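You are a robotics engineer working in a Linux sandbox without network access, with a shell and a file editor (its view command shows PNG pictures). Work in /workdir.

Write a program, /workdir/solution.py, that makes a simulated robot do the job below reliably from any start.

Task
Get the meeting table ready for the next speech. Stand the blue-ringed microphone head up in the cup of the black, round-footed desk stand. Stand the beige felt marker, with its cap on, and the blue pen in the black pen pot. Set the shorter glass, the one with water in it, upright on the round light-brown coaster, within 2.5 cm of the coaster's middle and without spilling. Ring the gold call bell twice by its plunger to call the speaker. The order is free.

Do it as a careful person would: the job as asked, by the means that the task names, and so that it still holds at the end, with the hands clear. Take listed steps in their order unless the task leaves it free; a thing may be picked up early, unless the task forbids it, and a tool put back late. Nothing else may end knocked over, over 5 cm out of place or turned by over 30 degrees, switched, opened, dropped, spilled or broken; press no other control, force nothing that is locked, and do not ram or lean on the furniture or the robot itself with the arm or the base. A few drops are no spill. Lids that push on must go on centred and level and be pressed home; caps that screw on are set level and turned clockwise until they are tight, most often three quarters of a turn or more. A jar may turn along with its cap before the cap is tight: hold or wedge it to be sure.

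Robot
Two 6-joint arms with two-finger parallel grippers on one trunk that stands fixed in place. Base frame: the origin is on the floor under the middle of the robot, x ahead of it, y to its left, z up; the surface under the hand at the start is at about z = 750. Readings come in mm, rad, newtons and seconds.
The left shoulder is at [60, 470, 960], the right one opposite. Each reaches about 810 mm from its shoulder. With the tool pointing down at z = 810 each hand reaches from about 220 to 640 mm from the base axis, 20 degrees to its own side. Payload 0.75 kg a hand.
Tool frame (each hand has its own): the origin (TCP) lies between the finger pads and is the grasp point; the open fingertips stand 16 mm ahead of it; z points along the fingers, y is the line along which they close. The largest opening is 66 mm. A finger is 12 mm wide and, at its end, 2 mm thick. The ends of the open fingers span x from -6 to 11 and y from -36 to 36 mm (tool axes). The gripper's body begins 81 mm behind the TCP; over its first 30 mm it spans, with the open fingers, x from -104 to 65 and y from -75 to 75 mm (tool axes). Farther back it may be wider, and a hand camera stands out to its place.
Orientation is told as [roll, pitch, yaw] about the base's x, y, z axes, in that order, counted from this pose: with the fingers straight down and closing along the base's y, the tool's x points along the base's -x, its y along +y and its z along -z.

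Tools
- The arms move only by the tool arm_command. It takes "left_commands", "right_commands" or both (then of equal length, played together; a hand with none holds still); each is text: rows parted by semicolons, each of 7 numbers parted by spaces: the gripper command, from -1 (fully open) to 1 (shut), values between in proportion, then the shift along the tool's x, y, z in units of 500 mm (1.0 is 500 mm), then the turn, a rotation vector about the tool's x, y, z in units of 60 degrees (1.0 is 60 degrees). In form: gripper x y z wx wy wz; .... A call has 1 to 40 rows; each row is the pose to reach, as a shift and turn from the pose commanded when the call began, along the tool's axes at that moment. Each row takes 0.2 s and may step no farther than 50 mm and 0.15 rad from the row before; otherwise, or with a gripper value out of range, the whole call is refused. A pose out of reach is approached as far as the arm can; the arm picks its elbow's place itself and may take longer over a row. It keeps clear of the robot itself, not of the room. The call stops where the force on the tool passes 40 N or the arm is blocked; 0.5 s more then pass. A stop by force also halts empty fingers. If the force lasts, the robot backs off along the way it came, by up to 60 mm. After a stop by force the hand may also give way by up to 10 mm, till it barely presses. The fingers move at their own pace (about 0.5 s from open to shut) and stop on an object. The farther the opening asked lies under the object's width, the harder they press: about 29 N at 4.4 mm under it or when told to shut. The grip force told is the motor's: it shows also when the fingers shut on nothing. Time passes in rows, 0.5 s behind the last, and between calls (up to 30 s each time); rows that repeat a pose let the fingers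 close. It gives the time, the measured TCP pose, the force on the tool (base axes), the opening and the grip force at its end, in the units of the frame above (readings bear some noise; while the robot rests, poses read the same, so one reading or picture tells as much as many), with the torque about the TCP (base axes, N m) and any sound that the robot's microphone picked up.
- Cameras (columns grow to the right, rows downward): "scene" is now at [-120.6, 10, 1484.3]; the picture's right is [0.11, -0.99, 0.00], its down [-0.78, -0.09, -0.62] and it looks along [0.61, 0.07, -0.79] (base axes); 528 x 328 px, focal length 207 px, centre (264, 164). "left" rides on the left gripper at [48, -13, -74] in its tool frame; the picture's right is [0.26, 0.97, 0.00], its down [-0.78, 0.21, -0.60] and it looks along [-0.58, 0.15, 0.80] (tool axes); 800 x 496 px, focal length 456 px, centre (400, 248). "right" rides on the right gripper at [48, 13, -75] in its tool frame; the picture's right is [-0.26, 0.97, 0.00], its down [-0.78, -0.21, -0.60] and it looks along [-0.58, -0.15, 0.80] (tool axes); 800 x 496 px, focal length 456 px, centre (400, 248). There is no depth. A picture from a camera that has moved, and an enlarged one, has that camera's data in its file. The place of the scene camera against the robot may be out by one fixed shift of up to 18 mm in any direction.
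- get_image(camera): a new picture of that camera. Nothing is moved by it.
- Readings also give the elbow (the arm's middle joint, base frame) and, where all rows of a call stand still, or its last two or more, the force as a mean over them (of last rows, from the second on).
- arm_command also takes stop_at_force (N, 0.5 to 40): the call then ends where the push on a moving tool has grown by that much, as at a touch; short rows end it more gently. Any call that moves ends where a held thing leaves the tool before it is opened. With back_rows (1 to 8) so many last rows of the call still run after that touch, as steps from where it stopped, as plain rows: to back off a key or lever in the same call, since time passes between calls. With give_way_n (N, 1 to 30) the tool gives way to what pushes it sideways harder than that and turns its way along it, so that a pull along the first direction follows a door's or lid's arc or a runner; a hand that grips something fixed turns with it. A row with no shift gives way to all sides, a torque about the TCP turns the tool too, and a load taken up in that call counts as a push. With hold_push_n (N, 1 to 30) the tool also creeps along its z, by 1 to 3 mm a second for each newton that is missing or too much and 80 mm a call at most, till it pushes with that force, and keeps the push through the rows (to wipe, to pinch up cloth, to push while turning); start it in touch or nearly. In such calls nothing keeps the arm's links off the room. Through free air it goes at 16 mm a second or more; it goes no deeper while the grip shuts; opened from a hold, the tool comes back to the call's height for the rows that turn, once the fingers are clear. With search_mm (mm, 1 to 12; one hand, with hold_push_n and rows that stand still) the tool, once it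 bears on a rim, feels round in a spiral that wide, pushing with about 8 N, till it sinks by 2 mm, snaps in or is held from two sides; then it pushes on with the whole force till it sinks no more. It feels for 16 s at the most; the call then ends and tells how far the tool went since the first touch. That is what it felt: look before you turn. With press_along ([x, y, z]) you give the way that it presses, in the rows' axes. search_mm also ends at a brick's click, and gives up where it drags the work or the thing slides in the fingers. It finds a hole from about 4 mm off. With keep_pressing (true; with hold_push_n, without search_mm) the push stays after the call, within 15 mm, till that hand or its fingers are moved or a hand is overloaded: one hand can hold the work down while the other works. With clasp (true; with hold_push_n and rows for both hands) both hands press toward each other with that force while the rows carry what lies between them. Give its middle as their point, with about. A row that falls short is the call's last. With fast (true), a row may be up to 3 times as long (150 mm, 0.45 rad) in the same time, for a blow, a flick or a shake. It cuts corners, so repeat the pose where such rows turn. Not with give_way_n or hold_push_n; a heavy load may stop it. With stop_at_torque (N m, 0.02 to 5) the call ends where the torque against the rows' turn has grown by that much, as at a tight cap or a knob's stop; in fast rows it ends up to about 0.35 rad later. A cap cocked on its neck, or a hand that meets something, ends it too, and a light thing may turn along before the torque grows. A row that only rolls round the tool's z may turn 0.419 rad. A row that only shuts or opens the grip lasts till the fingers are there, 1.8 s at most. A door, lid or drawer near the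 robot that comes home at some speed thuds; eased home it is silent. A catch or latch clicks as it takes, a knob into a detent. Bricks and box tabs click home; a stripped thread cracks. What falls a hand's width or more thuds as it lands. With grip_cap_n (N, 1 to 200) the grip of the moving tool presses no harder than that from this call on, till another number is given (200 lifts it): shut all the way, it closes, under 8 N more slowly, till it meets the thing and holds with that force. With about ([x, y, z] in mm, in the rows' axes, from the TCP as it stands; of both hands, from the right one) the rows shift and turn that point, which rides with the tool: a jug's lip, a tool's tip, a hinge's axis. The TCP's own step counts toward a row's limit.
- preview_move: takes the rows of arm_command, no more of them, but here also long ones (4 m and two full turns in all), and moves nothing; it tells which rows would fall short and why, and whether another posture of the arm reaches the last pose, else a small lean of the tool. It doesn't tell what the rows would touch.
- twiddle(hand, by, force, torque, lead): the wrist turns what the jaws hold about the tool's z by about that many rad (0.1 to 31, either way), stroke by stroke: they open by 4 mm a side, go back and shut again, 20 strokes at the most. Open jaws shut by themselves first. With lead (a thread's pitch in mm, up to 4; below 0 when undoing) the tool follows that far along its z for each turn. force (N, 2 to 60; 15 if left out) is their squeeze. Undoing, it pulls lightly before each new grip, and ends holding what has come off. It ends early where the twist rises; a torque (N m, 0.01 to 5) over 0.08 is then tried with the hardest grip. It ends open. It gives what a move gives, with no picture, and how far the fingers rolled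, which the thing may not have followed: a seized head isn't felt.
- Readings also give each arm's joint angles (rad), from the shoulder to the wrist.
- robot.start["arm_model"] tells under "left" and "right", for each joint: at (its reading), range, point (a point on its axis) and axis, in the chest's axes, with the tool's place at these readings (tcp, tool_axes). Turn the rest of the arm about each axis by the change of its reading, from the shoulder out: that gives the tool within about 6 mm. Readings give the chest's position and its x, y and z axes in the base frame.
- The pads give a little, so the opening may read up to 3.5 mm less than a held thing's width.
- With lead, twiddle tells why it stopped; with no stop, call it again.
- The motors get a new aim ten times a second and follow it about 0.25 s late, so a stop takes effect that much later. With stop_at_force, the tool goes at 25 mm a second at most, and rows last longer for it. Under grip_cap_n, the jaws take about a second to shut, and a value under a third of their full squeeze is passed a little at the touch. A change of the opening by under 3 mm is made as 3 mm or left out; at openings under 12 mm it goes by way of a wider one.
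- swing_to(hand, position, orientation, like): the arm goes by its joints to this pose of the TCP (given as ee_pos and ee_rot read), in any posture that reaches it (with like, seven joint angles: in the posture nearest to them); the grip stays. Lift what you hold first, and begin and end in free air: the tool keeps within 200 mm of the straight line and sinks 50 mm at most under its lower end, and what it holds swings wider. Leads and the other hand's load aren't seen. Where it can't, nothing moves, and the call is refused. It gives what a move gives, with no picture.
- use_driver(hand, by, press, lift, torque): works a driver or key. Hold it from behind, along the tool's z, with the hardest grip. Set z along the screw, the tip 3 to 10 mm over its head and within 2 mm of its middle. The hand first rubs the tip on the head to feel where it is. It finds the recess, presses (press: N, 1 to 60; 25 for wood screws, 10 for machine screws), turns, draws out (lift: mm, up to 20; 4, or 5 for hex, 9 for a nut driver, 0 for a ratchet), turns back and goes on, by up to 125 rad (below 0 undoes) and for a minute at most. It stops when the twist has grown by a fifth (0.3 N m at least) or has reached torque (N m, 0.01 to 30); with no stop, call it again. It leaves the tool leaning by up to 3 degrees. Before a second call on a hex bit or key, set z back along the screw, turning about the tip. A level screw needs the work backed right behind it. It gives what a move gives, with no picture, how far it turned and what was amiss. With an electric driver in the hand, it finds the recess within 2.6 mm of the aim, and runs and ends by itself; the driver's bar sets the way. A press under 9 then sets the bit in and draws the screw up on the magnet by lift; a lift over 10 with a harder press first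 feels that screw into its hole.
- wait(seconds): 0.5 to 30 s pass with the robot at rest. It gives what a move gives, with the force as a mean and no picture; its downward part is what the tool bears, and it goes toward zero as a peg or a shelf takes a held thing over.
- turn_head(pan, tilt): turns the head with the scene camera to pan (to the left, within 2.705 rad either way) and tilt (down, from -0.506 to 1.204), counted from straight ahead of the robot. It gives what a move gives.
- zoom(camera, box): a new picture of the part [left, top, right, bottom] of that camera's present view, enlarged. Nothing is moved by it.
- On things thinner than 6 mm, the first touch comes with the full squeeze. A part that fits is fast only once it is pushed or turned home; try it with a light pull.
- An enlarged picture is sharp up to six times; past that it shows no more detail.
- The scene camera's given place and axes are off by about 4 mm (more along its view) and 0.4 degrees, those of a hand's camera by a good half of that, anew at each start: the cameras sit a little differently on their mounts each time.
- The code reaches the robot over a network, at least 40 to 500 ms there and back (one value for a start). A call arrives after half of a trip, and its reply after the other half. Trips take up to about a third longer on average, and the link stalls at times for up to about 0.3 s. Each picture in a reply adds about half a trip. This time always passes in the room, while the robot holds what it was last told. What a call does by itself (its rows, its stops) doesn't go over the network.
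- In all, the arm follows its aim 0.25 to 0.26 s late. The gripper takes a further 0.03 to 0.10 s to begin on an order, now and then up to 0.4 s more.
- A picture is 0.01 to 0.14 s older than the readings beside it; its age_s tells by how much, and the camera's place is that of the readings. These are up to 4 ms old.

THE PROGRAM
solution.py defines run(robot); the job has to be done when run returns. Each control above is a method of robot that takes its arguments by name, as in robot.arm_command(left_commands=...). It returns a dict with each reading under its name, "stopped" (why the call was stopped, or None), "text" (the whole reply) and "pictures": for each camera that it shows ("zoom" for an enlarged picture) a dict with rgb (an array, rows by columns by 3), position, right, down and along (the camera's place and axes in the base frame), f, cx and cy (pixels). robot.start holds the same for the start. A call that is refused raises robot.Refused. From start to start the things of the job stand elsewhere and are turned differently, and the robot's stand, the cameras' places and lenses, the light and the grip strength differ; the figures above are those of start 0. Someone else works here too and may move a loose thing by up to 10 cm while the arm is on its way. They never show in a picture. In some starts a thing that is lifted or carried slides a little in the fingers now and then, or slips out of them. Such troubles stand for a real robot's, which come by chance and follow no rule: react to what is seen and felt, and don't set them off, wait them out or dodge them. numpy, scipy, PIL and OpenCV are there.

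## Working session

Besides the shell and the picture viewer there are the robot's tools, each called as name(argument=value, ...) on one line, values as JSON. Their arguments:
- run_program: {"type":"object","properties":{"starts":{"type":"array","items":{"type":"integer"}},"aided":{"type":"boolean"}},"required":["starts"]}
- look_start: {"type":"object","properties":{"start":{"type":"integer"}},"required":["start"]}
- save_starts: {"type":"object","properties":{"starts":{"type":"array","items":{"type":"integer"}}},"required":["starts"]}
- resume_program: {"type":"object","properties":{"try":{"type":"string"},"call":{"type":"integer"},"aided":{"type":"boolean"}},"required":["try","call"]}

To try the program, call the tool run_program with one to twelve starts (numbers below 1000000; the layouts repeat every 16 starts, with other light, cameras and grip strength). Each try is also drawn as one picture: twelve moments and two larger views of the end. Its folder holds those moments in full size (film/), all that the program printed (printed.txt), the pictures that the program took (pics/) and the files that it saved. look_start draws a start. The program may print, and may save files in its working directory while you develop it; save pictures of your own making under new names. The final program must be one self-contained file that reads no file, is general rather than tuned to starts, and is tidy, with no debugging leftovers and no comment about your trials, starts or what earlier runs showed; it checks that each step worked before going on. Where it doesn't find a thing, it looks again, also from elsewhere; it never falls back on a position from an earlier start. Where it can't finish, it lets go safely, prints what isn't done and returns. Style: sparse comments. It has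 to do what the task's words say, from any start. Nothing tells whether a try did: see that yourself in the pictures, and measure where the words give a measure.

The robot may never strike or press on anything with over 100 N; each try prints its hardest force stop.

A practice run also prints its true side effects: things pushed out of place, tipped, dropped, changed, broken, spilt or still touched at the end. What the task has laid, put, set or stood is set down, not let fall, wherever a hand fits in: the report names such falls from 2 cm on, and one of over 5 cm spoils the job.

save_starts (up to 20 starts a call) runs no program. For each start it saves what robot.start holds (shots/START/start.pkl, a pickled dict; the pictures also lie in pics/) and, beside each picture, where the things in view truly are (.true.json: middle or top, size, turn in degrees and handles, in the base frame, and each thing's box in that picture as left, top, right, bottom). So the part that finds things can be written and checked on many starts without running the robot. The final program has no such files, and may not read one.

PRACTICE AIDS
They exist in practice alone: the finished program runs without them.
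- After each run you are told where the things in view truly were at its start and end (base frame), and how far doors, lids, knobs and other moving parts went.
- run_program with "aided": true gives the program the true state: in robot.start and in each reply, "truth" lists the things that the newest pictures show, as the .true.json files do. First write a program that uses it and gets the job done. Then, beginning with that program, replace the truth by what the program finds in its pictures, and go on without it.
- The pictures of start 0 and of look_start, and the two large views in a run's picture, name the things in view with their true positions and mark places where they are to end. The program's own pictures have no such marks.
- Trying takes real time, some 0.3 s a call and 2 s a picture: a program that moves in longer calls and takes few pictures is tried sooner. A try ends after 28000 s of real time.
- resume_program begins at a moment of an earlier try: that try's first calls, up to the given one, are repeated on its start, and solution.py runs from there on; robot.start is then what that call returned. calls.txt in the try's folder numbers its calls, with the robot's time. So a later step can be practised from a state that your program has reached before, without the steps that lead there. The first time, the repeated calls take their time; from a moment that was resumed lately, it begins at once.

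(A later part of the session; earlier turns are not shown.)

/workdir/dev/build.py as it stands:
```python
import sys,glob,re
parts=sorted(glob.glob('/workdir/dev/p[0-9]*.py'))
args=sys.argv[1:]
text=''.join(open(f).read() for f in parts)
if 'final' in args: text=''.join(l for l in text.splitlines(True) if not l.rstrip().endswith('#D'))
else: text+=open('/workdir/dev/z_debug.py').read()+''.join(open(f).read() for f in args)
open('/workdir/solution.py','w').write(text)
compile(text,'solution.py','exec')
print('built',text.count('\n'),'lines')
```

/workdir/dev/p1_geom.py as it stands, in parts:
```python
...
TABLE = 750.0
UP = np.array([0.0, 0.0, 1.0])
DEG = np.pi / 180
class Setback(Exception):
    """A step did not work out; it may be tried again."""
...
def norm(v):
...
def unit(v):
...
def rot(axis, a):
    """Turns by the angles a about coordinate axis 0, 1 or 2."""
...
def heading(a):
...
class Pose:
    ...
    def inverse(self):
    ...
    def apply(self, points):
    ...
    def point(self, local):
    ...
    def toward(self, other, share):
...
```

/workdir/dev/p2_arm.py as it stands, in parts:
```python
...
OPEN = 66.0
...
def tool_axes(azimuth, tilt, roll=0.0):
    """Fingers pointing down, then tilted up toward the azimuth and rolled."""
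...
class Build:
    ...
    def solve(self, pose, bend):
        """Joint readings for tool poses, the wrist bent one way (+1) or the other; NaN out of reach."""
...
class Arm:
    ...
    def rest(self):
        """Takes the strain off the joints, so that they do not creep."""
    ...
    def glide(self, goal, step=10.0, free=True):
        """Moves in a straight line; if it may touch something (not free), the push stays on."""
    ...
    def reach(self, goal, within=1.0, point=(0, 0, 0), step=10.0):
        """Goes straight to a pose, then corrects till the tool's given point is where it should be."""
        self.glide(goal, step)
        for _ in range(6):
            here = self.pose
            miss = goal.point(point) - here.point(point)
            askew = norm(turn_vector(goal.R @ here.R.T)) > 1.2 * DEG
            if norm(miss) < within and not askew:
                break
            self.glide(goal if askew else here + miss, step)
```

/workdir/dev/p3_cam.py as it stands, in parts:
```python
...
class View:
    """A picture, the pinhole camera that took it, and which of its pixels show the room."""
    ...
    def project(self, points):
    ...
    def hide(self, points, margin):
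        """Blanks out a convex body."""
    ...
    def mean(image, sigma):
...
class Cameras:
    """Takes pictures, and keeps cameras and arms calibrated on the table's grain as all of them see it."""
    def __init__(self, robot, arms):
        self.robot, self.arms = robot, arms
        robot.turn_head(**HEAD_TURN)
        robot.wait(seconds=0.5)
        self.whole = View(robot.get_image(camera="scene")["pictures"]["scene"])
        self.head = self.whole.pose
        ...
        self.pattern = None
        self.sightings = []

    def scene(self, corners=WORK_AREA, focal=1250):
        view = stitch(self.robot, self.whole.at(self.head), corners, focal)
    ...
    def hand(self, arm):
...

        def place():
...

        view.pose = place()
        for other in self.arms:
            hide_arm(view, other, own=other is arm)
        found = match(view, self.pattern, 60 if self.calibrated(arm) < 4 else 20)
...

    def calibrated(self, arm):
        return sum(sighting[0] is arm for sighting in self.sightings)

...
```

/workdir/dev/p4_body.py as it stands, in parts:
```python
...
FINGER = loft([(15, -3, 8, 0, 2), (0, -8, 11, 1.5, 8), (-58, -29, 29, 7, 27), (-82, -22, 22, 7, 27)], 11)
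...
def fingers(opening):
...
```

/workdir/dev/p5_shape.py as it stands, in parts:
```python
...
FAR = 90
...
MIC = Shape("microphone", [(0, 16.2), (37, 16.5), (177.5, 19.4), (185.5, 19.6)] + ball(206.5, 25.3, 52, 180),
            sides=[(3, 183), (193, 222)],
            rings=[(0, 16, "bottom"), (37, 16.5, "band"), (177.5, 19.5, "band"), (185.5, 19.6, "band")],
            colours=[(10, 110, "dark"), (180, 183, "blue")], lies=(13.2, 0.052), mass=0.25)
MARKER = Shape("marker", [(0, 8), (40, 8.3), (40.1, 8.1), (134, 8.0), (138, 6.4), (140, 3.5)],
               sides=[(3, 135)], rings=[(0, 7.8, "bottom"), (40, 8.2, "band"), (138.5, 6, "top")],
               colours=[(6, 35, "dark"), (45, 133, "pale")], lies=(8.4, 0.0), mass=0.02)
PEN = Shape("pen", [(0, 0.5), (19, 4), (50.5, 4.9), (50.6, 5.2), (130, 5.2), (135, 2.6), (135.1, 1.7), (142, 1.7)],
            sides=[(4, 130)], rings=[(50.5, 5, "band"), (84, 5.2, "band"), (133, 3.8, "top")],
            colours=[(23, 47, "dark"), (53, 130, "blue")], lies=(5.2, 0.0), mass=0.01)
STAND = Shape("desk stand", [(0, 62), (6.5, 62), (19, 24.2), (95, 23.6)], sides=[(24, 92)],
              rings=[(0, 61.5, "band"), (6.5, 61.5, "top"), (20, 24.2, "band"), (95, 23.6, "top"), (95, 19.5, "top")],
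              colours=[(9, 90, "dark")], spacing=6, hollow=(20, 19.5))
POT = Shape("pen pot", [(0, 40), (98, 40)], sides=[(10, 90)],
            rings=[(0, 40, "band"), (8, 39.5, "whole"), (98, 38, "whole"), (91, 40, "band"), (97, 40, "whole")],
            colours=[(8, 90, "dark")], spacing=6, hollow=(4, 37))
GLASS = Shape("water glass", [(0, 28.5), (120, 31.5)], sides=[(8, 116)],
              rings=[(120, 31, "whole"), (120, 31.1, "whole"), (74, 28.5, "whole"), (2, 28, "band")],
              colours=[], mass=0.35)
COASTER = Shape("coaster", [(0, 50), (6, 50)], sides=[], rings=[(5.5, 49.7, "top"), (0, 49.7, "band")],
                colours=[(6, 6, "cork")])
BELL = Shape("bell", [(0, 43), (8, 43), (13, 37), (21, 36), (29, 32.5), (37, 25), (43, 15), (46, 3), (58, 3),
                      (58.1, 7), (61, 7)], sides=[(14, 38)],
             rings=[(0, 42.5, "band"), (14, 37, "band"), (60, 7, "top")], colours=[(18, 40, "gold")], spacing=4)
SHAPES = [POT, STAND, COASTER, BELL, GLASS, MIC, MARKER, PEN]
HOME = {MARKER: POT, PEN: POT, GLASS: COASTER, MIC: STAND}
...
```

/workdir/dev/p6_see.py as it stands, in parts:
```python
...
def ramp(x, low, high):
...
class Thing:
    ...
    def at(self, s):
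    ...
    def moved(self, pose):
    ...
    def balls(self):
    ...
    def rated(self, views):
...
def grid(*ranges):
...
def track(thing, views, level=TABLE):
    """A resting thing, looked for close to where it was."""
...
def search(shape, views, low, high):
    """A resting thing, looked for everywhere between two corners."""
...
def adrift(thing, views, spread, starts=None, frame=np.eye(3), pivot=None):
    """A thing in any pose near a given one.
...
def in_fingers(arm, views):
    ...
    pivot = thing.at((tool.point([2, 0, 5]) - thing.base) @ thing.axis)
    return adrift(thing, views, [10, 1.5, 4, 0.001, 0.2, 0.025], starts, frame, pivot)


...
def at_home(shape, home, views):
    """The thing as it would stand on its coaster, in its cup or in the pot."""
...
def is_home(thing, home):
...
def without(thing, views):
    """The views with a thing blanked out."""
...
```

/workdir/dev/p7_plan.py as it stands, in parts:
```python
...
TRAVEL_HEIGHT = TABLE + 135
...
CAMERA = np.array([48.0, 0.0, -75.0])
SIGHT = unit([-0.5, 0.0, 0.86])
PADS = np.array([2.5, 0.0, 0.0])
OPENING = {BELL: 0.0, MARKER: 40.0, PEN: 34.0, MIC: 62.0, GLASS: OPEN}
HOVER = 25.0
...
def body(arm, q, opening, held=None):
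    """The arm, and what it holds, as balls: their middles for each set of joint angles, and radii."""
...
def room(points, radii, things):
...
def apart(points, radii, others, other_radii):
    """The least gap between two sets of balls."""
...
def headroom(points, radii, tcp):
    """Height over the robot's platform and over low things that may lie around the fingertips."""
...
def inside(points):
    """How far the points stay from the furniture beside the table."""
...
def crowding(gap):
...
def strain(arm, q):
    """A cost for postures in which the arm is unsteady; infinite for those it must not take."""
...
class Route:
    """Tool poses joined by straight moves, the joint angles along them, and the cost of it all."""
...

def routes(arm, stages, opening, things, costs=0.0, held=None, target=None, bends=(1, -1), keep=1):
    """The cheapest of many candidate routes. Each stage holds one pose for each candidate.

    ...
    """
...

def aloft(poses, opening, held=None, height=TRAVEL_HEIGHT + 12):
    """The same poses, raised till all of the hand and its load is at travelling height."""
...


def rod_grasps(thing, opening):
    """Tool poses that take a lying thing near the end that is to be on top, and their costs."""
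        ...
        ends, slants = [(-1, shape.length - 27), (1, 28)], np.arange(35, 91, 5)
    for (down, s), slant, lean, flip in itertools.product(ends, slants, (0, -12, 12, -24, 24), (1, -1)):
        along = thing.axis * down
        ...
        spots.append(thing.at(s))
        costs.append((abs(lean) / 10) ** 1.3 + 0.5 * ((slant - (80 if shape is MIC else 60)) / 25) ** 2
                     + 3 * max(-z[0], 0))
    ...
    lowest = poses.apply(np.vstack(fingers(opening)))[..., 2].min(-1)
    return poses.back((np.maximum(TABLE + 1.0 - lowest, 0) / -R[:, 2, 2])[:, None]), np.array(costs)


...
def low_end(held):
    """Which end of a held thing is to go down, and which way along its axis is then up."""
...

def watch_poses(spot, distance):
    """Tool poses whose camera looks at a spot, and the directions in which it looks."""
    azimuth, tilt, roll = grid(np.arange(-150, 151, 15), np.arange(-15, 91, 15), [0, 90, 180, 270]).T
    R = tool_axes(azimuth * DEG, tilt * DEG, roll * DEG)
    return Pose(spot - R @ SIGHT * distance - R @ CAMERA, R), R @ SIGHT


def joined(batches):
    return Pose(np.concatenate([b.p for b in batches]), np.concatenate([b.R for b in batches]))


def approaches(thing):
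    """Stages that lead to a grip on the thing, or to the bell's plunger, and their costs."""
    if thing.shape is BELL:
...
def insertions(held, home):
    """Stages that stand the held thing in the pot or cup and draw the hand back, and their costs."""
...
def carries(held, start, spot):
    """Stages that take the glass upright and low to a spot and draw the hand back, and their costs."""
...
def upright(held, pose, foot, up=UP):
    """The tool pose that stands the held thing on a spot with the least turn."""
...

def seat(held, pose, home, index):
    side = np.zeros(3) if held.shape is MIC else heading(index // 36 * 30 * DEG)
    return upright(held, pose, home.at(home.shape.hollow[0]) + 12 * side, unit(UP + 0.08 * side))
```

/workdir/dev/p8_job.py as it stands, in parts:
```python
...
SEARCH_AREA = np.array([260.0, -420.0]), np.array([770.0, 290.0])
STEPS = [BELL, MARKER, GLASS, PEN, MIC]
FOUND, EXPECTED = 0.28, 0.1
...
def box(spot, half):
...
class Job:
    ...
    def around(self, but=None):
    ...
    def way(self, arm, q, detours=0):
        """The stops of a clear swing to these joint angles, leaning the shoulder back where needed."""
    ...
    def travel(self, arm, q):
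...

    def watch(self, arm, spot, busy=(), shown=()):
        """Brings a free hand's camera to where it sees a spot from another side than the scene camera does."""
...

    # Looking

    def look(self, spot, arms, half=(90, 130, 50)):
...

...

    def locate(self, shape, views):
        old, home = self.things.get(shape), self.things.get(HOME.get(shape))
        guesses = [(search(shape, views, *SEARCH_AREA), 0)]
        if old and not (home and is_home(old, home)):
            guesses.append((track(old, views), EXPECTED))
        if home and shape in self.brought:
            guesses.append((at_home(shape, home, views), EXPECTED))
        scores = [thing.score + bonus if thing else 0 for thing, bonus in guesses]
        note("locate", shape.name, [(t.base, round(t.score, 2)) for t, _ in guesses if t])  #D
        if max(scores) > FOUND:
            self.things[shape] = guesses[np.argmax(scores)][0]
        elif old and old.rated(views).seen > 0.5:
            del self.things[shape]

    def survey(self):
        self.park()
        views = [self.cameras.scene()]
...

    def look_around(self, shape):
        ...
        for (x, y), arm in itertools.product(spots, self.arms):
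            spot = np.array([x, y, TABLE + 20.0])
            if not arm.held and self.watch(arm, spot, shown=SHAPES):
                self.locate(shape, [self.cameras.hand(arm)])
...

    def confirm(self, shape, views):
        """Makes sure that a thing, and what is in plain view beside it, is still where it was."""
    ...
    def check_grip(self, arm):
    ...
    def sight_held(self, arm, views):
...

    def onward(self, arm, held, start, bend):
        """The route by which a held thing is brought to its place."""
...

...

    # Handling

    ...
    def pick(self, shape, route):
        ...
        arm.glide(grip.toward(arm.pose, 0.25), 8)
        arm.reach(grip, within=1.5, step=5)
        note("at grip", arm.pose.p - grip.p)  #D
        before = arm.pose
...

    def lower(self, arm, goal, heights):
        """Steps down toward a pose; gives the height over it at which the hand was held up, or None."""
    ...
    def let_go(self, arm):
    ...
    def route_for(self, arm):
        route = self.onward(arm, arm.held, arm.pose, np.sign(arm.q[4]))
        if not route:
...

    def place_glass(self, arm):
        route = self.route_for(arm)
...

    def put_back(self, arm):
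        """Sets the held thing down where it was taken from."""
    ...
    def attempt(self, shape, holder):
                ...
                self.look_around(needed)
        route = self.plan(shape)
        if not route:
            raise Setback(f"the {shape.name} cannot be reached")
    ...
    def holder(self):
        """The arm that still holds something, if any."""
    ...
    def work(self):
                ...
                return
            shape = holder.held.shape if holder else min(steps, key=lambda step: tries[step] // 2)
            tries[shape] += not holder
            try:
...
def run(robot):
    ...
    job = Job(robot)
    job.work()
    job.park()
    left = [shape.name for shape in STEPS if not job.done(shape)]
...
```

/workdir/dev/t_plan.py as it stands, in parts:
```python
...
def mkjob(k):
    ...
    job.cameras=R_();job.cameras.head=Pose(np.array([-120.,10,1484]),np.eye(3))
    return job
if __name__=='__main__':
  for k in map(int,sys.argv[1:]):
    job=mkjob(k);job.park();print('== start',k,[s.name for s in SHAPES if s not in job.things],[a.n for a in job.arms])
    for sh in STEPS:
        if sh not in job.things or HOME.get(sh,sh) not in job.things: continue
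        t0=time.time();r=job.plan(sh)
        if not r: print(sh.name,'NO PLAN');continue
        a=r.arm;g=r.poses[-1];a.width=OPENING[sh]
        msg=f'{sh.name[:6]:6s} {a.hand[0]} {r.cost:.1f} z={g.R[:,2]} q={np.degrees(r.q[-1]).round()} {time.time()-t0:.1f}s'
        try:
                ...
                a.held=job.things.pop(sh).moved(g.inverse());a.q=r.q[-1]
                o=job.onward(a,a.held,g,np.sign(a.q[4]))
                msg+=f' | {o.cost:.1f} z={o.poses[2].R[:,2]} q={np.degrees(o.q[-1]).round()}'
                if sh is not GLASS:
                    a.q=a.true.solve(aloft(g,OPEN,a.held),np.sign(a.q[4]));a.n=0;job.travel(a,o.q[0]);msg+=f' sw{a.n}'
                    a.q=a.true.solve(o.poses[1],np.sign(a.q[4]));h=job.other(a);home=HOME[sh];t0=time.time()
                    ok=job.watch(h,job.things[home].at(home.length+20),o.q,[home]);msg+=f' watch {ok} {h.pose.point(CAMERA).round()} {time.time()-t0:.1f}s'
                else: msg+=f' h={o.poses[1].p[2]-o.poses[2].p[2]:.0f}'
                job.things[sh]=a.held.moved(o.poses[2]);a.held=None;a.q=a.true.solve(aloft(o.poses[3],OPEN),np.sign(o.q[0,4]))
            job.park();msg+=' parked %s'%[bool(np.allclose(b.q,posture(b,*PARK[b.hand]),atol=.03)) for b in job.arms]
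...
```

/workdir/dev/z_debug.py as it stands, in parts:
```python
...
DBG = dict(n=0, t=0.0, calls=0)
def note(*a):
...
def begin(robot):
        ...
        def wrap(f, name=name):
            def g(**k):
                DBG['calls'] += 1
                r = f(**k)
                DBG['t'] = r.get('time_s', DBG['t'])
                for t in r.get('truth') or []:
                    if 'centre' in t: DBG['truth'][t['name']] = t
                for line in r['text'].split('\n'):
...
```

View /workdir/tmp/m.png

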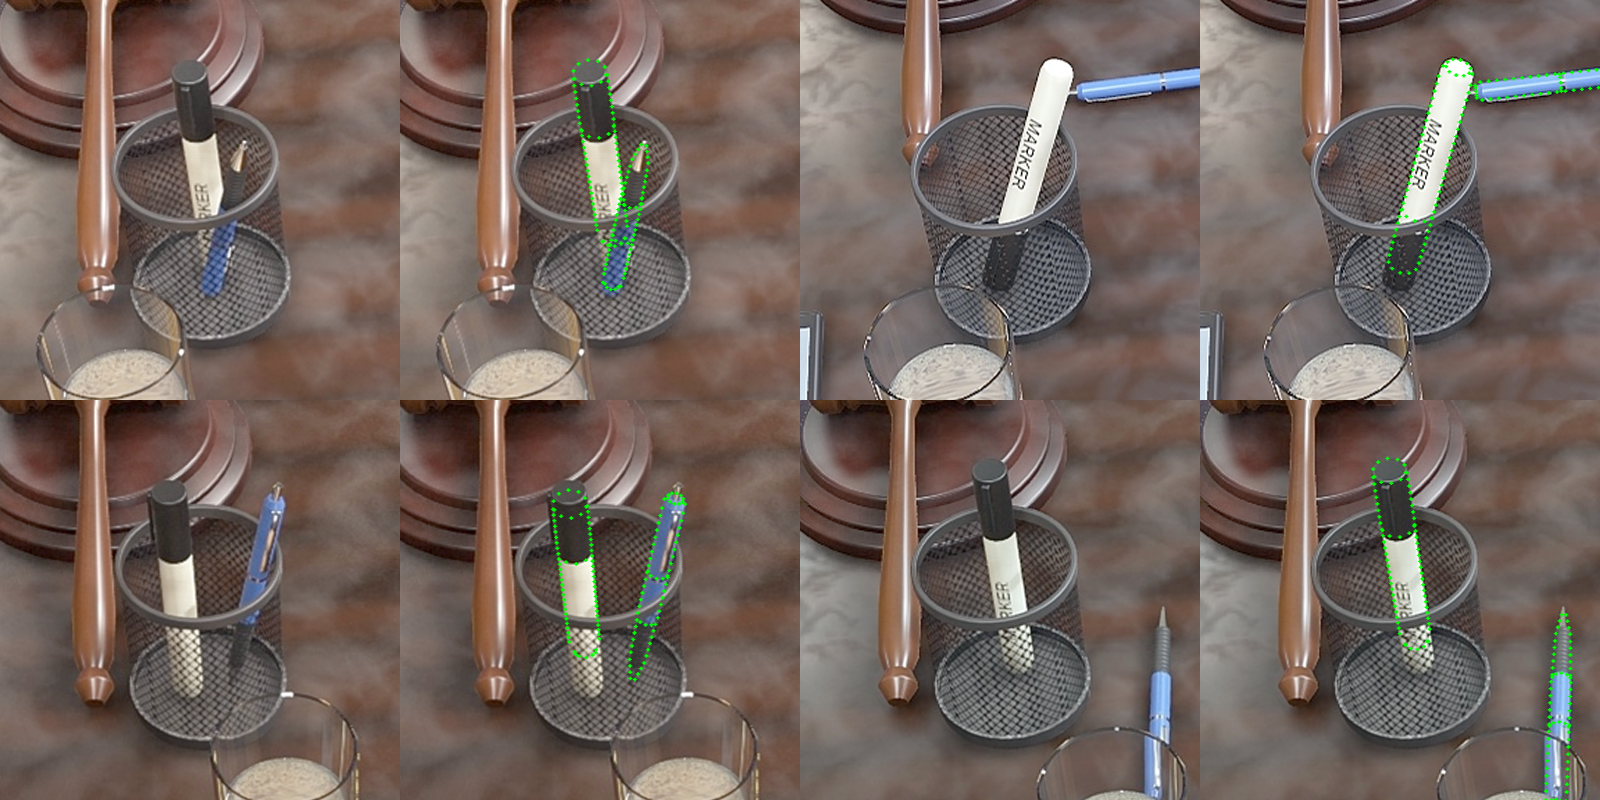

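```bash
cd /workdir; python - <<'EOF'
s=open('dev/p2_arm.py').read()
s=s.replace("for _ in range(6):\n            here = self.pose","for _ in range(4):\n            here = self.pose")
open('dev/p2_arm.py','w').write(s)

s=open('dev/p3_cam.py').read()
s=s.replace("        self.sightings = []\n","        self.sightings = []\n        self.lenses = {}\n")
s=s.replace('''        view.pose = place()
        for other in self.arms:
''','''        if arm not in self.lenses:
            lens = self.lenses[arm] = view.at(on_tool)
            lens.free = view.free.copy()
            for finger in fingers(OPEN):
                lens.hide(finger, 4)
        view.pose = place()
        for other in self.arms:
''')
s=s.replace('''    def calibrated(self, arm):''','''    def shows(self, arm, poses, points):
        """For each tool pose, the share of the points that the open hand's camera has in view."""
        lens = self.lenses[arm]
        pixels = lens.project((points - poses.p[:, None]) @ poses.R).astype(np.float32)
        return cv2.remap(lens.free, pixels, None, cv2.INTER_NEAREST).mean(1)

    def calibrated(self, arm):''')
open('dev/p3_cam.py','w').write(s)

s=open('dev/p6_see.py').read()
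s=s.replace('''    return adrift(thing, views, [10, 1.5, 4, 0.001, 0.2, 0.025], starts, frame, pivot)
''','''    thing = adrift(thing, views, [10, 2.5, 4, 0.001, 0.2, 0.035], starts, frame, pivot)
    shifts, turns = np.arange(-4, 5, 2), np.arange(-3, 4, 1.5) * DEG
    starts = grid([-3, 0, 3], shifts, shifts, [0], turns, turns)
    return adrift(thing, views, [4, 4, 4, 0.001, 0.05, 0.05], starts, frame, pivot)
''')
open('dev/p6_see.py','w').write(s)

s=open('dev/p7_plan.py').read()
s=s.replace('''SIGHT = unit([-0.5, 0.0, 0.86])\n''','')
s=s.replace("MARKER: 40.0, PEN: 34.0","MARKER: 36.0, PEN: 28.0")
old=s[s.index('def routes('):s.index('def aloft(')]
new='''def routes(arm, stages, opening, things, costs, held=None, target=None, rays=None, bends=(1, -1), keep=1):
    """The cheapest of many candidate routes. Each stage holds one pose for each candidate.

    A target may be touched by the fingers, a held thing is let go before the last move,
    and at the second stage the arm had better keep out of the rays.
    """
    poses, marks = [stages[0]], []
    for a, b in zip(stages, stages[1:]):
        poses += [a.toward(b, s) for s in np.linspace(0, 1, int(norm(b.p - a.p).max() / 28) + 2)[1:]]
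        marks.append(len(poses) - 1)
    poses = Pose(np.stack([pose.p for pose in poses], 1), np.stack([pose.R for pose in poses], 1))
    load_gap, found = np.full(len(poses.p), float(FAR)), []
    if held:
        middles, sizes = held.balls()
        others = [t for t in things if t.shape is not HOME[held.shape]]
        load_gap = room(poses[:, :marks[-2] + 1].apply(middles), sizes, others).min(1) + 3
    for bend in bends:
        q = arm.true.solve(poses, bend)
        cost = costs + strain(arm, q).max(1)
        smooth = np.all(np.abs(np.nan_to_num(np.diff(q, axis=1))) < 0.6, axis=(1, 2))
        usable = np.flatnonzero(np.isfinite(cost) & smooth & (load_gap > 5))
        least = cost + crowding(load_gap)
        usable = usable[np.argsort(least[usable])]
        for batch in np.array_split(usable, len(usable) // 30 + 1):
            if not len(batch) or (len(found) == keep and least[batch[0]] > found[-1].cost - 0.1):
                break
            points, radii = body(arm, q[batch], opening)
            gap = np.minimum(load_gap[batch], room(points, radii, things).min(1))
            fits = (gap > 5) & (headroom(points, radii, poses.p[batch]).min(1) > 0) & (inside(points).min(1) > 0)
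            total = cost[batch] + crowding(gap)
            if target:
                distances = target.distance(points).min(1)
                fits &= (distances.min(-1) > 0) & (distances[:, 2 * len(FINGER):].min(-1) > 8)
            if rays is not None:
                total += 2 * ramp(apart(points[:, marks[0]], radii, rays, np.zeros(len(rays))), 45, 15)
            found += [Route(arm, i, [s[i] for s in stages], q[i], c) for i, c in zip(batch[fits], total[fits])]
            found = sorted(found, key=lambda route: route.cost)[:keep]
    return found


'''
s=s.replace(old,new)
s=s.replace("def rod_grasps(thing, opening):","def rod_grasps(thing, opening, clearance=1.0):")
s=s.replace("TABLE + 1.0 - lowest","TABLE + clearance - lowest")
s=s.replace("slants, (0, -12, 12, -24, 24), (1, -1))","slants, range(-24, 25, 6), (1, -1))")
s=s.replace("(abs(lean) / 10) ** 1.3","(lean / 13) ** 2")
old=s[s.index('def watch_poses('):s.index('def joined(')]
new='''def watch_poses(spot, distance):
    """Tool poses whose camera looks past or between the fingers at a spot, and the directions in which it looks."""
    azimuth, tilt, roll, aim = grid(np.arange(-150, 151, 15), np.arange(0, 91, 15), np.arange(0, 360, 45), [17, 28]).T
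    R = tool_axes(azimuth * DEG, tilt * DEG, roll * DEG)
    sights = (R @ rot(1, -aim * DEG))[..., 2]
    return Pose(spot - sights * distance - R @ CAMERA, R), sights


def sight_lines(eye, spots):
    return np.vstack([spot + np.outer(np.arange(25, min(norm(eye - spot), 600), 10), unit(eye - spot)) for spot in spots])


'''
s=s.replace(old,new)
open('dev/p7_plan.py','w').write(s)

s=open('dev/p8_job.py').read()
old=s[s.index('    def watch(self'):s.index('    # Looking')]
new='''    def watch(self, arm, spots, busy=(), shown=()):
        """Brings a free hand's camera to where it sees some spots from another side than the scene camera does."""
        other, middle, choices = self.other(arm), spots.mean(0), []
        points, radii = body(other, np.array([other.q, *busy]), OPEN, other.held)
        taken = points.reshape(-1, 3), np.tile(radii, len(points))
        blocking = body(other, other.q, other.width)
        screens = [thing for thing in self.around() if thing.shape not in shown]
        for distance, bend in itertools.product((220, 280, 340, 400), (1, -1)):
            poses, sights = watch_poses(middle, distance)
            q = arm.true.solve(poses, bend)
            alike = unit(sights[:, :2]) @ unit((middle - self.cameras.head.p)[:2])
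            cost = (strain(arm, q) + (bend < 0) + distance / 100 + 3 * alike**2 + 8 * (sights[:, 2] + 0.55) ** 2
                    - 4 * self.cameras.shows(arm, poses, spots))
            choices += [(cost[i], q[i], poses[i]) for i in np.flatnonzero(np.isfinite(cost) & (sights[:, 2] < -0.25))]
        if arm.opening < OPEN:
            arm.grip(OPEN)
        for _, q, pose in sorted(choices, key=lambda choice: choice[0])[:1500]:
            points, radii = body(arm, q, OPEN)
            rays = sight_lines(pose.point(CAMERA), spots[:2])
            if ((points[:, 2] - radii).min() > TRAVEL_HEIGHT and inside(points) > 0 and room(rays, 0, screens) > 8
                    and room(points, radii, self.around()) > 25 and apart(rays, 0, *blocking) > 14
                    and apart(points, radii, *taken) > 40 and self.way(arm, q)):
                self.travel(arm, q)
                arm.rest()
                return True
        return False

'''
s=s.replace(old,new)
s=s.replace('''            spot = np.array([x, y, TABLE + 20.0])
            if not arm.held and self.watch(arm, spot, shown=SHAPES):''','''            if not arm.held and self.watch(arm, box([x, y, TABLE + 20.0], (60, 60, 20)), shown=SHAPES):''')
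old=s[s.index('    def locate(self'):s.index('    def survey(self')]
new='''    def locate(self, shape, views):
        old, home = self.things.get(shape), self.things.get(HOME.get(shape))
        guesses = [(search(shape, views, *SEARCH_AREA), 0)]
        was_home = old and home and is_home(old, home)
        if old and not was_home:
            guesses.append((track(old, views), EXPECTED))
        if home and shape in self.brought:
            guesses.append((at_home(shape, home, views), EXPECTED * (1.6 if was_home else 0.5)))
        scores = [thing.score + bonus if thing else 0 for thing, bonus in guesses]
        note("locate", shape.name, [(t.base, round(t.score, 2)) for t, _ in guesses if t])  #D
        if max(scores) > FOUND:
            self.things[shape] = guesses[np.argmax(scores)][0]
        elif old and old.rated(views).seen > 0.5:
            del self.things[shape]

'''
s=s.replace(old,new)
old=s[s.index('    def onward(self'):s.index('    # Handling')]
new='''    def onward(self, arm, held, start, bend, things):
        """The route by which a held thing is brought to its place."""
        home, shape = self.things[HOME[held.shape]], held.shape
        mouth = home.at(home.shape.length)
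        if shape is GLASS:
            (stages, costs), bends, rays = carries(held, start, mouth), (bend,), None
        else:
            (stages, costs), bends = insertions(held, home), (1, -1)
            rays = sight_lines(self.cameras.head.p, [mouth, mouth + UP * 40])
        found = routes(arm, stages, OPENING[shape], things, costs, held, rays=rays, bends=bends)
        return found[0] if found else None

    def plan(self, shape, things):
        """The route to a thing that is best together with the way on from there, or None."""
        thing, best = self.things[shape], None
        stages, costs = approaches(thing)
        found = [route for arm in self.arms
                 for route in routes(arm, stages, OPENING[shape], things, costs, target=thing, keep=10)]
        for route in sorted(found, key=lambda route: route.cost):
            if best and route.cost + 0.5 > best.cost:
                break
            if shape is not BELL:
                grip = route.poses[-1]
                onward = self.onward(route.arm, thing.moved(grip.inverse()), grip, np.sign(route.q[0, 4]), things)
                route.cost += onward.cost if onward else np.inf
            if route.cost < (best.cost if best else np.inf):
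                best = route
        return best

    def choose(self, steps):
        """The next step: the pens go before the glass unless they are easier to take once it has moved."""
        known = all(shape in self.things for shape in (POT, GLASS, COASTER))
        pens = [shape for shape in steps if shape in (PEN, MARKER) and shape in self.things]
        if steps[0] is BELL or GLASS not in steps or not known:
            return steps[0]
        placed = Thing(GLASS, self.things[COASTER].at(COASTER.length), UP)
        urgency = {GLASS: -0.5}
        for shape in pens:
            things = self.around(but=shape)
            now = self.plan(shape, things)
            later = self.plan(shape, [placed if thing.shape is GLASS else thing for thing in things])
            urgency[shape] = (later.cost if later else 20) - now.cost if now else -np.inf
        note("urgency", {k.name: round(v, 1) for k, v in urgency.items()})  #D
        return max(urgency, key=urgency.get)

'''
s=s.replace(old,new)
s=s.replace("route = self.plan(shape)\n","route = self.plan(shape, self.around(but=shape))\n")
s=s.replace("route = self.onward(arm, arm.held, arm.pose, np.sign(arm.q[4]))","route = self.onward(arm, arm.held, arm.pose, np.sign(arm.q[4]), self.around())")
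s=s.replace('''            shape = holder.held.shape if holder else min(steps, key=lambda step: tries[step] // 2)
''','''            fewest = min((tries[step] // 2 for step in steps), default=0)
            shape = holder.held.shape if holder else self.choose([s for s in steps if tries[s] // 2 == fewest])
''')
s=s.replace("STEPS = [BELL, MARKER, GLASS, PEN, MIC]","STEPS = [BELL, PEN, MARKER, GLASS, MIC]")
s=s.replace('''        arm.reach(grip, within=1.5, step=5)
''','''        arm.reach(grip, within=1.8, step=5)
        if shape is PEN:
            # So thin a thing is only gripped below its middle if the fingertips touch the table.
            arm.grip(2 * PEN.widest + 6)
            grip = rod_grasps(self.things[PEN], arm.opening, clearance=-2.0)[0][route.index]
            arm.glide(grip, 5, free=False)
''')
old=s[s.index('    def place_glass(self'):s.index('    def put_back(self')]
new='''    def set_down(self, arm, seated):
        arm.reach(seated + UP * 14, within=2.5, point=arm.held.base, step=6)
        self.lower(arm, seated, np.arange(7, -15, -3))

    def insert(self, arm, seated):
        """Lowers the held thing into the pot or cup; where it meets the rim, it is tried a little to each side."""
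        home, foot = HOME[arm.held.shape], low_end(arm.held)[0]
        depth, slack = home.length - home.hollow[0], 1.3 if home is STAND else 3.0
        for shift in [np.zeros(3), *3 * slack * heading(np.array([0, 180, 60, 240, 120, 300]) * DEG)]:
            if shift.any():
                arm.glide(arm.pose + UP * 8)
            arm.reach(seated + (shift + UP * (depth + 5)), within=slack, point=foot)
            if self.lower(arm, seated + shift, [depth - 4, depth - 11]) is None:
                break
            self.check_grip(arm)
        else:
            raise Setback(f"the {arm.held.shape.name} did not go in")
        stall = self.lower(arm, seated + shift / 2, [depth - 25, 30, 8, *np.arange(2, -19, -4)])
        if stall is not None and stall > 20:
            raise Setback(f"the {arm.held.shape.name} stuck on its way down")

    def place(self, arm):
        shape, helper = arm.held.shape, self.other(arm)
        home = HOME[shape]
        route = self.route_for(arm)
        if shape is GLASS:
            arm.glide(route.poses[0])
        else:
            self.travel(arm, route.q[0])
        self.way_out[arm] = [route.poses[0], route.poses[1]]
        arm.glide(route.poses[1])
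        mouth = self.things[home].at(home.length)
        spots = mouth + np.outer([0, 40, 20, 70, 100, -20 * (shape is not GLASS)], UP)
        eye = helper if self.watch(helper, spots, route.q, [home, PEN, MARKER]) else arm
        for closer in (True, False) if shape is MIC else (False,):
            views = self.look(mouth + UP * 50, [eye], (60, 60, 130))
            self.sight_held(arm, views)
            self.confirm(home, without(arm.held.moved(arm.pose), views))
            seated = seat(arm.held, arm.pose, self.things[home], route.index)
            if norm((seated.p - arm.pose.p)[:2]) > 25:
                raise Setback(f"the {shape.name} has turned in the fingers")
            if closer:
                arm.reach(seated + UP * (home.length - home.hollow[0] + 10), within=2.5)
        self.brought.add(shape)
        (self.set_down if shape is GLASS else self.insert)(arm, seated)
        self.check_grip(arm)
        self.let_go(arm)

'''
s=s.replace(old,new)
s=s.replace('''    job.work()
''','''    with contextlib.suppress(TimeoutError):  #D
        job.work()  #I
''')
open('dev/p8_job.py','w').write(s)

s=open('dev/p7_plan.py').read()
old=s[s.index('def seat('):]
new='''def seat(held, pose, home, index):
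    if held.shape is GLASS:
        return upright(held, pose, home.at(COASTER.length))
    side = np.zeros(3) if held.shape is MIC else heading(index // 36 * 30 * DEG)
    return upright(held, pose, home.at(home.shape.hollow[0]) + 12 * side, unit(UP + 0.08 * side))
'''
s=s.replace(old,new)
open('dev/p7_plan.py','w').write(s)

s=open('dev/z_debug.py').read()
s=s.replace("                DBG['calls'] += 1\n","                DBG['calls'] += 1\n                if DBG['t'] > 800 and not DBG.get('late'):\n                    DBG['late'] = True\n                    raise TimeoutError\n")
open('dev/z_debug.py','w').write(s)
s=open('dev/build.py').read()
s=s.replace("if 'final' in args: text=''.join(l for l","if 'final' in args: text=''.join(l[4:].replace('  #I','') if l.rstrip().endswith('#I') else l for l")
open('dev/build.py','w').write(s)
EOF
python - <<'EOF'
s=open('/workdir/dev/t_plan.py').read()
s=s.replace("    return job\n","""    job.cameras.lenses={}
    for a in job.arms:
        v=View(st['pictures'][a.hand]);v.pose=a.pose.inverse()@v.pose
        for f in fingers(OPEN): v.hide(f,4)
        job.cameras.lenses[a]=v;a.grip=(lambda a:lambda o:setattr(a,'opening',o))(a)
    job.cameras.shows=lambda *x:Cameras.shows(job.cameras,*x)
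    return job
""")
s=s.replace("""    for sh in STEPS:
        if sh not in job.things or HOME.get(sh,sh) not in job.things: continue
        t0=time.time();r=job.plan(sh)""","""    steps=[sh for sh in STEPS if sh in job.things and HOME.get(sh,sh) in job.things]
    while steps:
        t0=time.time();sh=job.choose(steps);steps.remove(sh)
        r=job.plan(sh,job.around(sh))""")
s=s.replace("np.sign(a.q[4]))\n                msg+=f' | ","np.sign(a.q[4]),job.around())\n                msg+=f' | ")
s=s.replace("if sh is not GLASS:","if True:").replace("job.things[home].at(home.length+20),o.q,[home])","job.things[home].at(home.length)+np.outer([0,40,20,70,100,-20*(sh is not GLASS)],UP),o.q,[home,PEN,MARKER])")
s=s.replace("                else: msg+=f' h={o.poses[1].p[2]-o.poses[2].p[2]:.0f}'\n","")
s=s.replace("msg=f'{sh.name[:6]:6s} {a.hand[0]} {r.cost:.1f} z=","msg=f'{sh.name[:6]:6s} {a.hand[0]} {r.cost:.1f} lean{np.degrees(np.arcsin(abs(g.R[2,1]))):.0f} z=")
open('/workdir/dev/t_plan.py','w').write(s)
EOF
(python dev/t_plan.py 0 1 2 3 4 5 6 7 > tmp/a.txt 2>&1 &  python dev/t_plan.py 8 9 10 11 12 13 14 15 > tmp/b.txt 2>&1; wait); head -18 tmp/a.txt | cut -c1-230;  cat tmp/a.txt tmp/b.txt | grep -E 'SETBACK|NO PLAN|False|Error' | cut -c1-230; cat tmp/a.txt tmp/b.txt | awk '/^==/{printf "\n%s: ",$3;next}{printf "%s %s %s %s; ",$1,$2,$3,$4}'
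```

```text
== start 0 [] [1, 1]
bell   r 1.4 lean0 z=[ 0.68  0.18 -0.71] q=[  37.   55.   58.  -34.   28. -134.] 0.0s sw1 parked [True, True]
marker l 1.7 lean0 z=[ 0.56  0.1  -0.82] q=[ 47.  37. 103. -60.  34. 107.] 18.9s sw2 | 1.6 z=[ 0.26 -0.73 -0.64] q=[28. 31. 89. 63. 36. 93.] sw2 watch True [ 551. -101. 1020.] 0.1s parked [True, True]
water  l 0.9 lean0 z=[-0.13 -0.75 -0.64] q=[51. 47. 79. 69. 38. 79.] 4.9s sw1 | 0.8 z=[-0.13 -0.75 -0.64] q=[ 25.  28. 107.  67.  54.  58.] sw1 watch True [ 462. -178.  975.] 0.1s parked [True, True]
pen    r 4.0 lean0 z=[ 0.42 -0.02 -0.91] q=[  50.   41.   91.  -34.   37. -101.] 1.4s sw1 | 3.9 z=[ 0.34  0.85 -0.4 ] q=[ 41.  38.  89. -67. -27.  48.] sw1 watch True [ 513.  245. 1015.] 0.2s parked [True, True]
microp r 0.5 lean0 z=[ 0.05  0.01 -1.  ] q=[ 36.  27. 112.  -2.  38.  31.] 0.1s sw1 | 0.4 z=[0. 1. 0.] q=[  -2.   47.   83.   89.   92. -130.] sw2 watch True [ 557.   21. 1004.] 0.0s parked [True, True]
== start 1 ['bell'] [1, 1]
pen    r 5.3 lean12 z=[ 0.03  0.33 -0.94] q=[ 33.  61.  48.  17.  60. -98.] 15.0s sw1 | 1.5 z=[ 0.31  0.91 -0.28] q=[ 35.  46.  80. 113.  37.  55.] sw1 watch True [ 513.  245. 1015.] 0.1s parked [True, True]
marker l 1.9 lean0 z=[ 0.42  0.08 -0.91] q=[ 44.  37.  99. -37.  34. -96.] 6.0s sw1 | 1.9 z=[ 0.47 -0.81 -0.35] q=[ 26.  27. 116. -52. -41.  31.] sw1 watch True [ 551. -101. 1020.] 0.0s parked [True, True]
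water  r 0.9 lean0 z=[ 0.75 -0.13 -0.64] q=[ 69.  34. 107. -69.  54. 129.] 1.0s sw1 | 0.8 z=[ 0.75 -0.13 -0.64] q=[ 81.  44.  74. -53.  73. 113.] sw1 watch True [338. 252. 926.] 0.1s parked [True, True]
microp r 0.5 lean0 z=[ 0.05  0.01 -1.  ] q=[ 36.  27. 112.  -2.  38.  31.] 0.1s sw1 | 0.4 z=[0. 1. 0.] q=[  -2.   47.   83.   89.   92. -130.] sw2 watch True [ 557.   21. 1004.] 0.0s parked [True, True]
== start 2 [] [1, 1]
bell   r 1.4 lean0 z=[ 0.68  0.18 -0.71] q=[  37.   55.   58.  -34.   28. -134.] 0.0s sw1 parked [True, True]
marker l 4.1 lean12 z=[-0.05 -0.22 -0.97] q=[24. 53. 62. 14. 63. 28.] 21.6s sw2 | 2.0 z=[ 0.17 -0.98 -0.01] q=[ 17.  40. 118. -65. -80.  20.] sw3 watch True [ 469.  -96. 1015.] 0.0s parked [True, True]
water  l 1.0 lean0 z=[ 0.71  0.   -0.71] q=[ 73.  48.  74. -54.  57. 104.] 5.9s sw1 | 0.8 z=[ 0.71  0.   -0.71] q=[ 78.  21. 114. -60.  53. 120.] sw1 watch True [ 461. -147.  975.] 0.1s parked [True, True]
pen    r 5.4 lean12 z=[ 0.2   0.26 -0.94] q=[ 34.  54.  62.   8.  47. -63.] 2.3s sw1 | 2.2 z=[ 0.15  0.95 -0.27] q=[  38.   41.   92.  -66.  -46. -132.] sw1 watch True [ 423.  253. 1015.] 0.0s parked [True, True]
microp r 0.5 lean0 z=[ 0.05  0.01 -1.  ] q=[ 36.  27. 112.  -2.  38.  31.] 0.1s sw1 | 0.4 z=[0. 1. 0.] q=[  -2.   47.   83.   89.   92. -130.] sw2 watch True [ 557.   21. 1004.] 0.0s parked [True, True]
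== start 3 [] [1, 1]

0: bell r 1.4 lean0; marker l 1.7 lean0; water l 0.9 lean0; pen r 4.0 lean0; microp r 0.5 lean0; 
1: pen r 5.3 lean12; marker l 1.9 lean0; water r 0.9 lean0; microp r 0.5 lean0; 
2: bell r 1.4 lean0; marker l 4.1 lean12; water l 1.0 lean0; pen r 5.4 lean12; microp r 0.5 lean0; 
3: bell r 0.9 lean0; marker l 1.6 lean0; pen r 3.7 lean12; water l 0.9 lean0; microp r 0.4 lean0; 
4: bell r 1.4 lean0; marker l 1.5 lean0; water r 1.0 lean0; pen r 4.1 lean6; microp r 0.5 lean0; 
5: bell r 1.4 lean0; pen r 4.3 lean12; marker l 1.9 lean0; water r 0.9 lean0; microp r 0.5 lean0; 
6: bell r 1.8 lean0; marker l 1.8 lean0; pen r 2.1 lean6; water l 0.9 lean0; microp r 0.5 lean0; 
7: bell r 0.9 lean0; marker l 1.6 lean0; pen r 2.8 lean12; water r 0.9 lean0; microp r 0.4 lean0; 
8: bell r 1.4 lean0; marker l 1.5 lean0; water r 0.9 lean0; pen r 4.0 lean0; microp r 0.5 lean0; 
9: bell r 1.4 lean0; marker l 1.5 lean0; water l 0.9 lean0; pen l 4.0 lean12; microp r 0.5 lean0; 
10: marker l 1.5 lean0; pen r 4.6 lean0; water r 0.9 lean0; microp r 0.5 lean0; 
11: marker l 1.6 lean0; pen r 4.1 lean6; water l 0.9 lean0; microp r 0.4 lean0; 
12: bell r 1.4 lean0; marker l 1.5 lean0; pen r 4.3 lean6; water l 0.9 lean0; microp r 0.5 lean0; 
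13: bell r 1.4 lean0; pen l 0.8 lean6; marker l 1.9 lean0; water r 0.9 lean0; microp r 0.5 lean0; 
14: bell r 0.9 lean0; marker l 1.6 lean0; water r 0.9 lean0; pen r 1.2 lean6; microp r 0.4 lean0; 
15: marker l 1.6 lean0; water l 0.9 lean0; pen l 4.5 lean18; microp r 0.5 lean0; 
```

```bash
cd /workdir; ls; ls dev; wc -l dev/p*.py dev/z_debug.py; cat dev/build.py
```

```text
dev
pics
runs
shots
solution.py
start0
tmp
build.py
explore2.py
lib.py
p1_geom.py
p2_arm.py
p3_cam.py
p4_body.py
p5_shape.py
p6_see.py
p7_plan.py
p8_job.py
t_mic.py
t_plan.py
x_collect.py
z_debug.py
  108 dev/p1_geom.py
  217 dev/p2_arm.py
  223 dev/p3_cam.py
   34 dev/p4_body.py
   96 dev/p5_shape.py
  274 dev/p6_see.py
  234 dev/p7_plan.py
  461 dev/p8_job.py
   41 dev/z_debug.py
 1688 total
import sys,glob,re
parts=sorted(glob.glob('/workdir/dev/p[0-9]*.py'))
args=sys.argv[1:]
text=''.join(open(f).read() for f in parts)
if 'final' in args: text=''.join(l[4:].replace('  #I','') if l.rstrip().endswith('#I') else l for l in text.splitlines(True) if not l.rstrip().endswith('#D'))
else: text+=open('/workdir/dev/z_debug.py').read()+''.join(open(f).read() for f in args)
open('/workdir/solution.py','w').write(text)
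compile(text,'solution.py','exec')
print('built',text.count('\n'),'lines')
```

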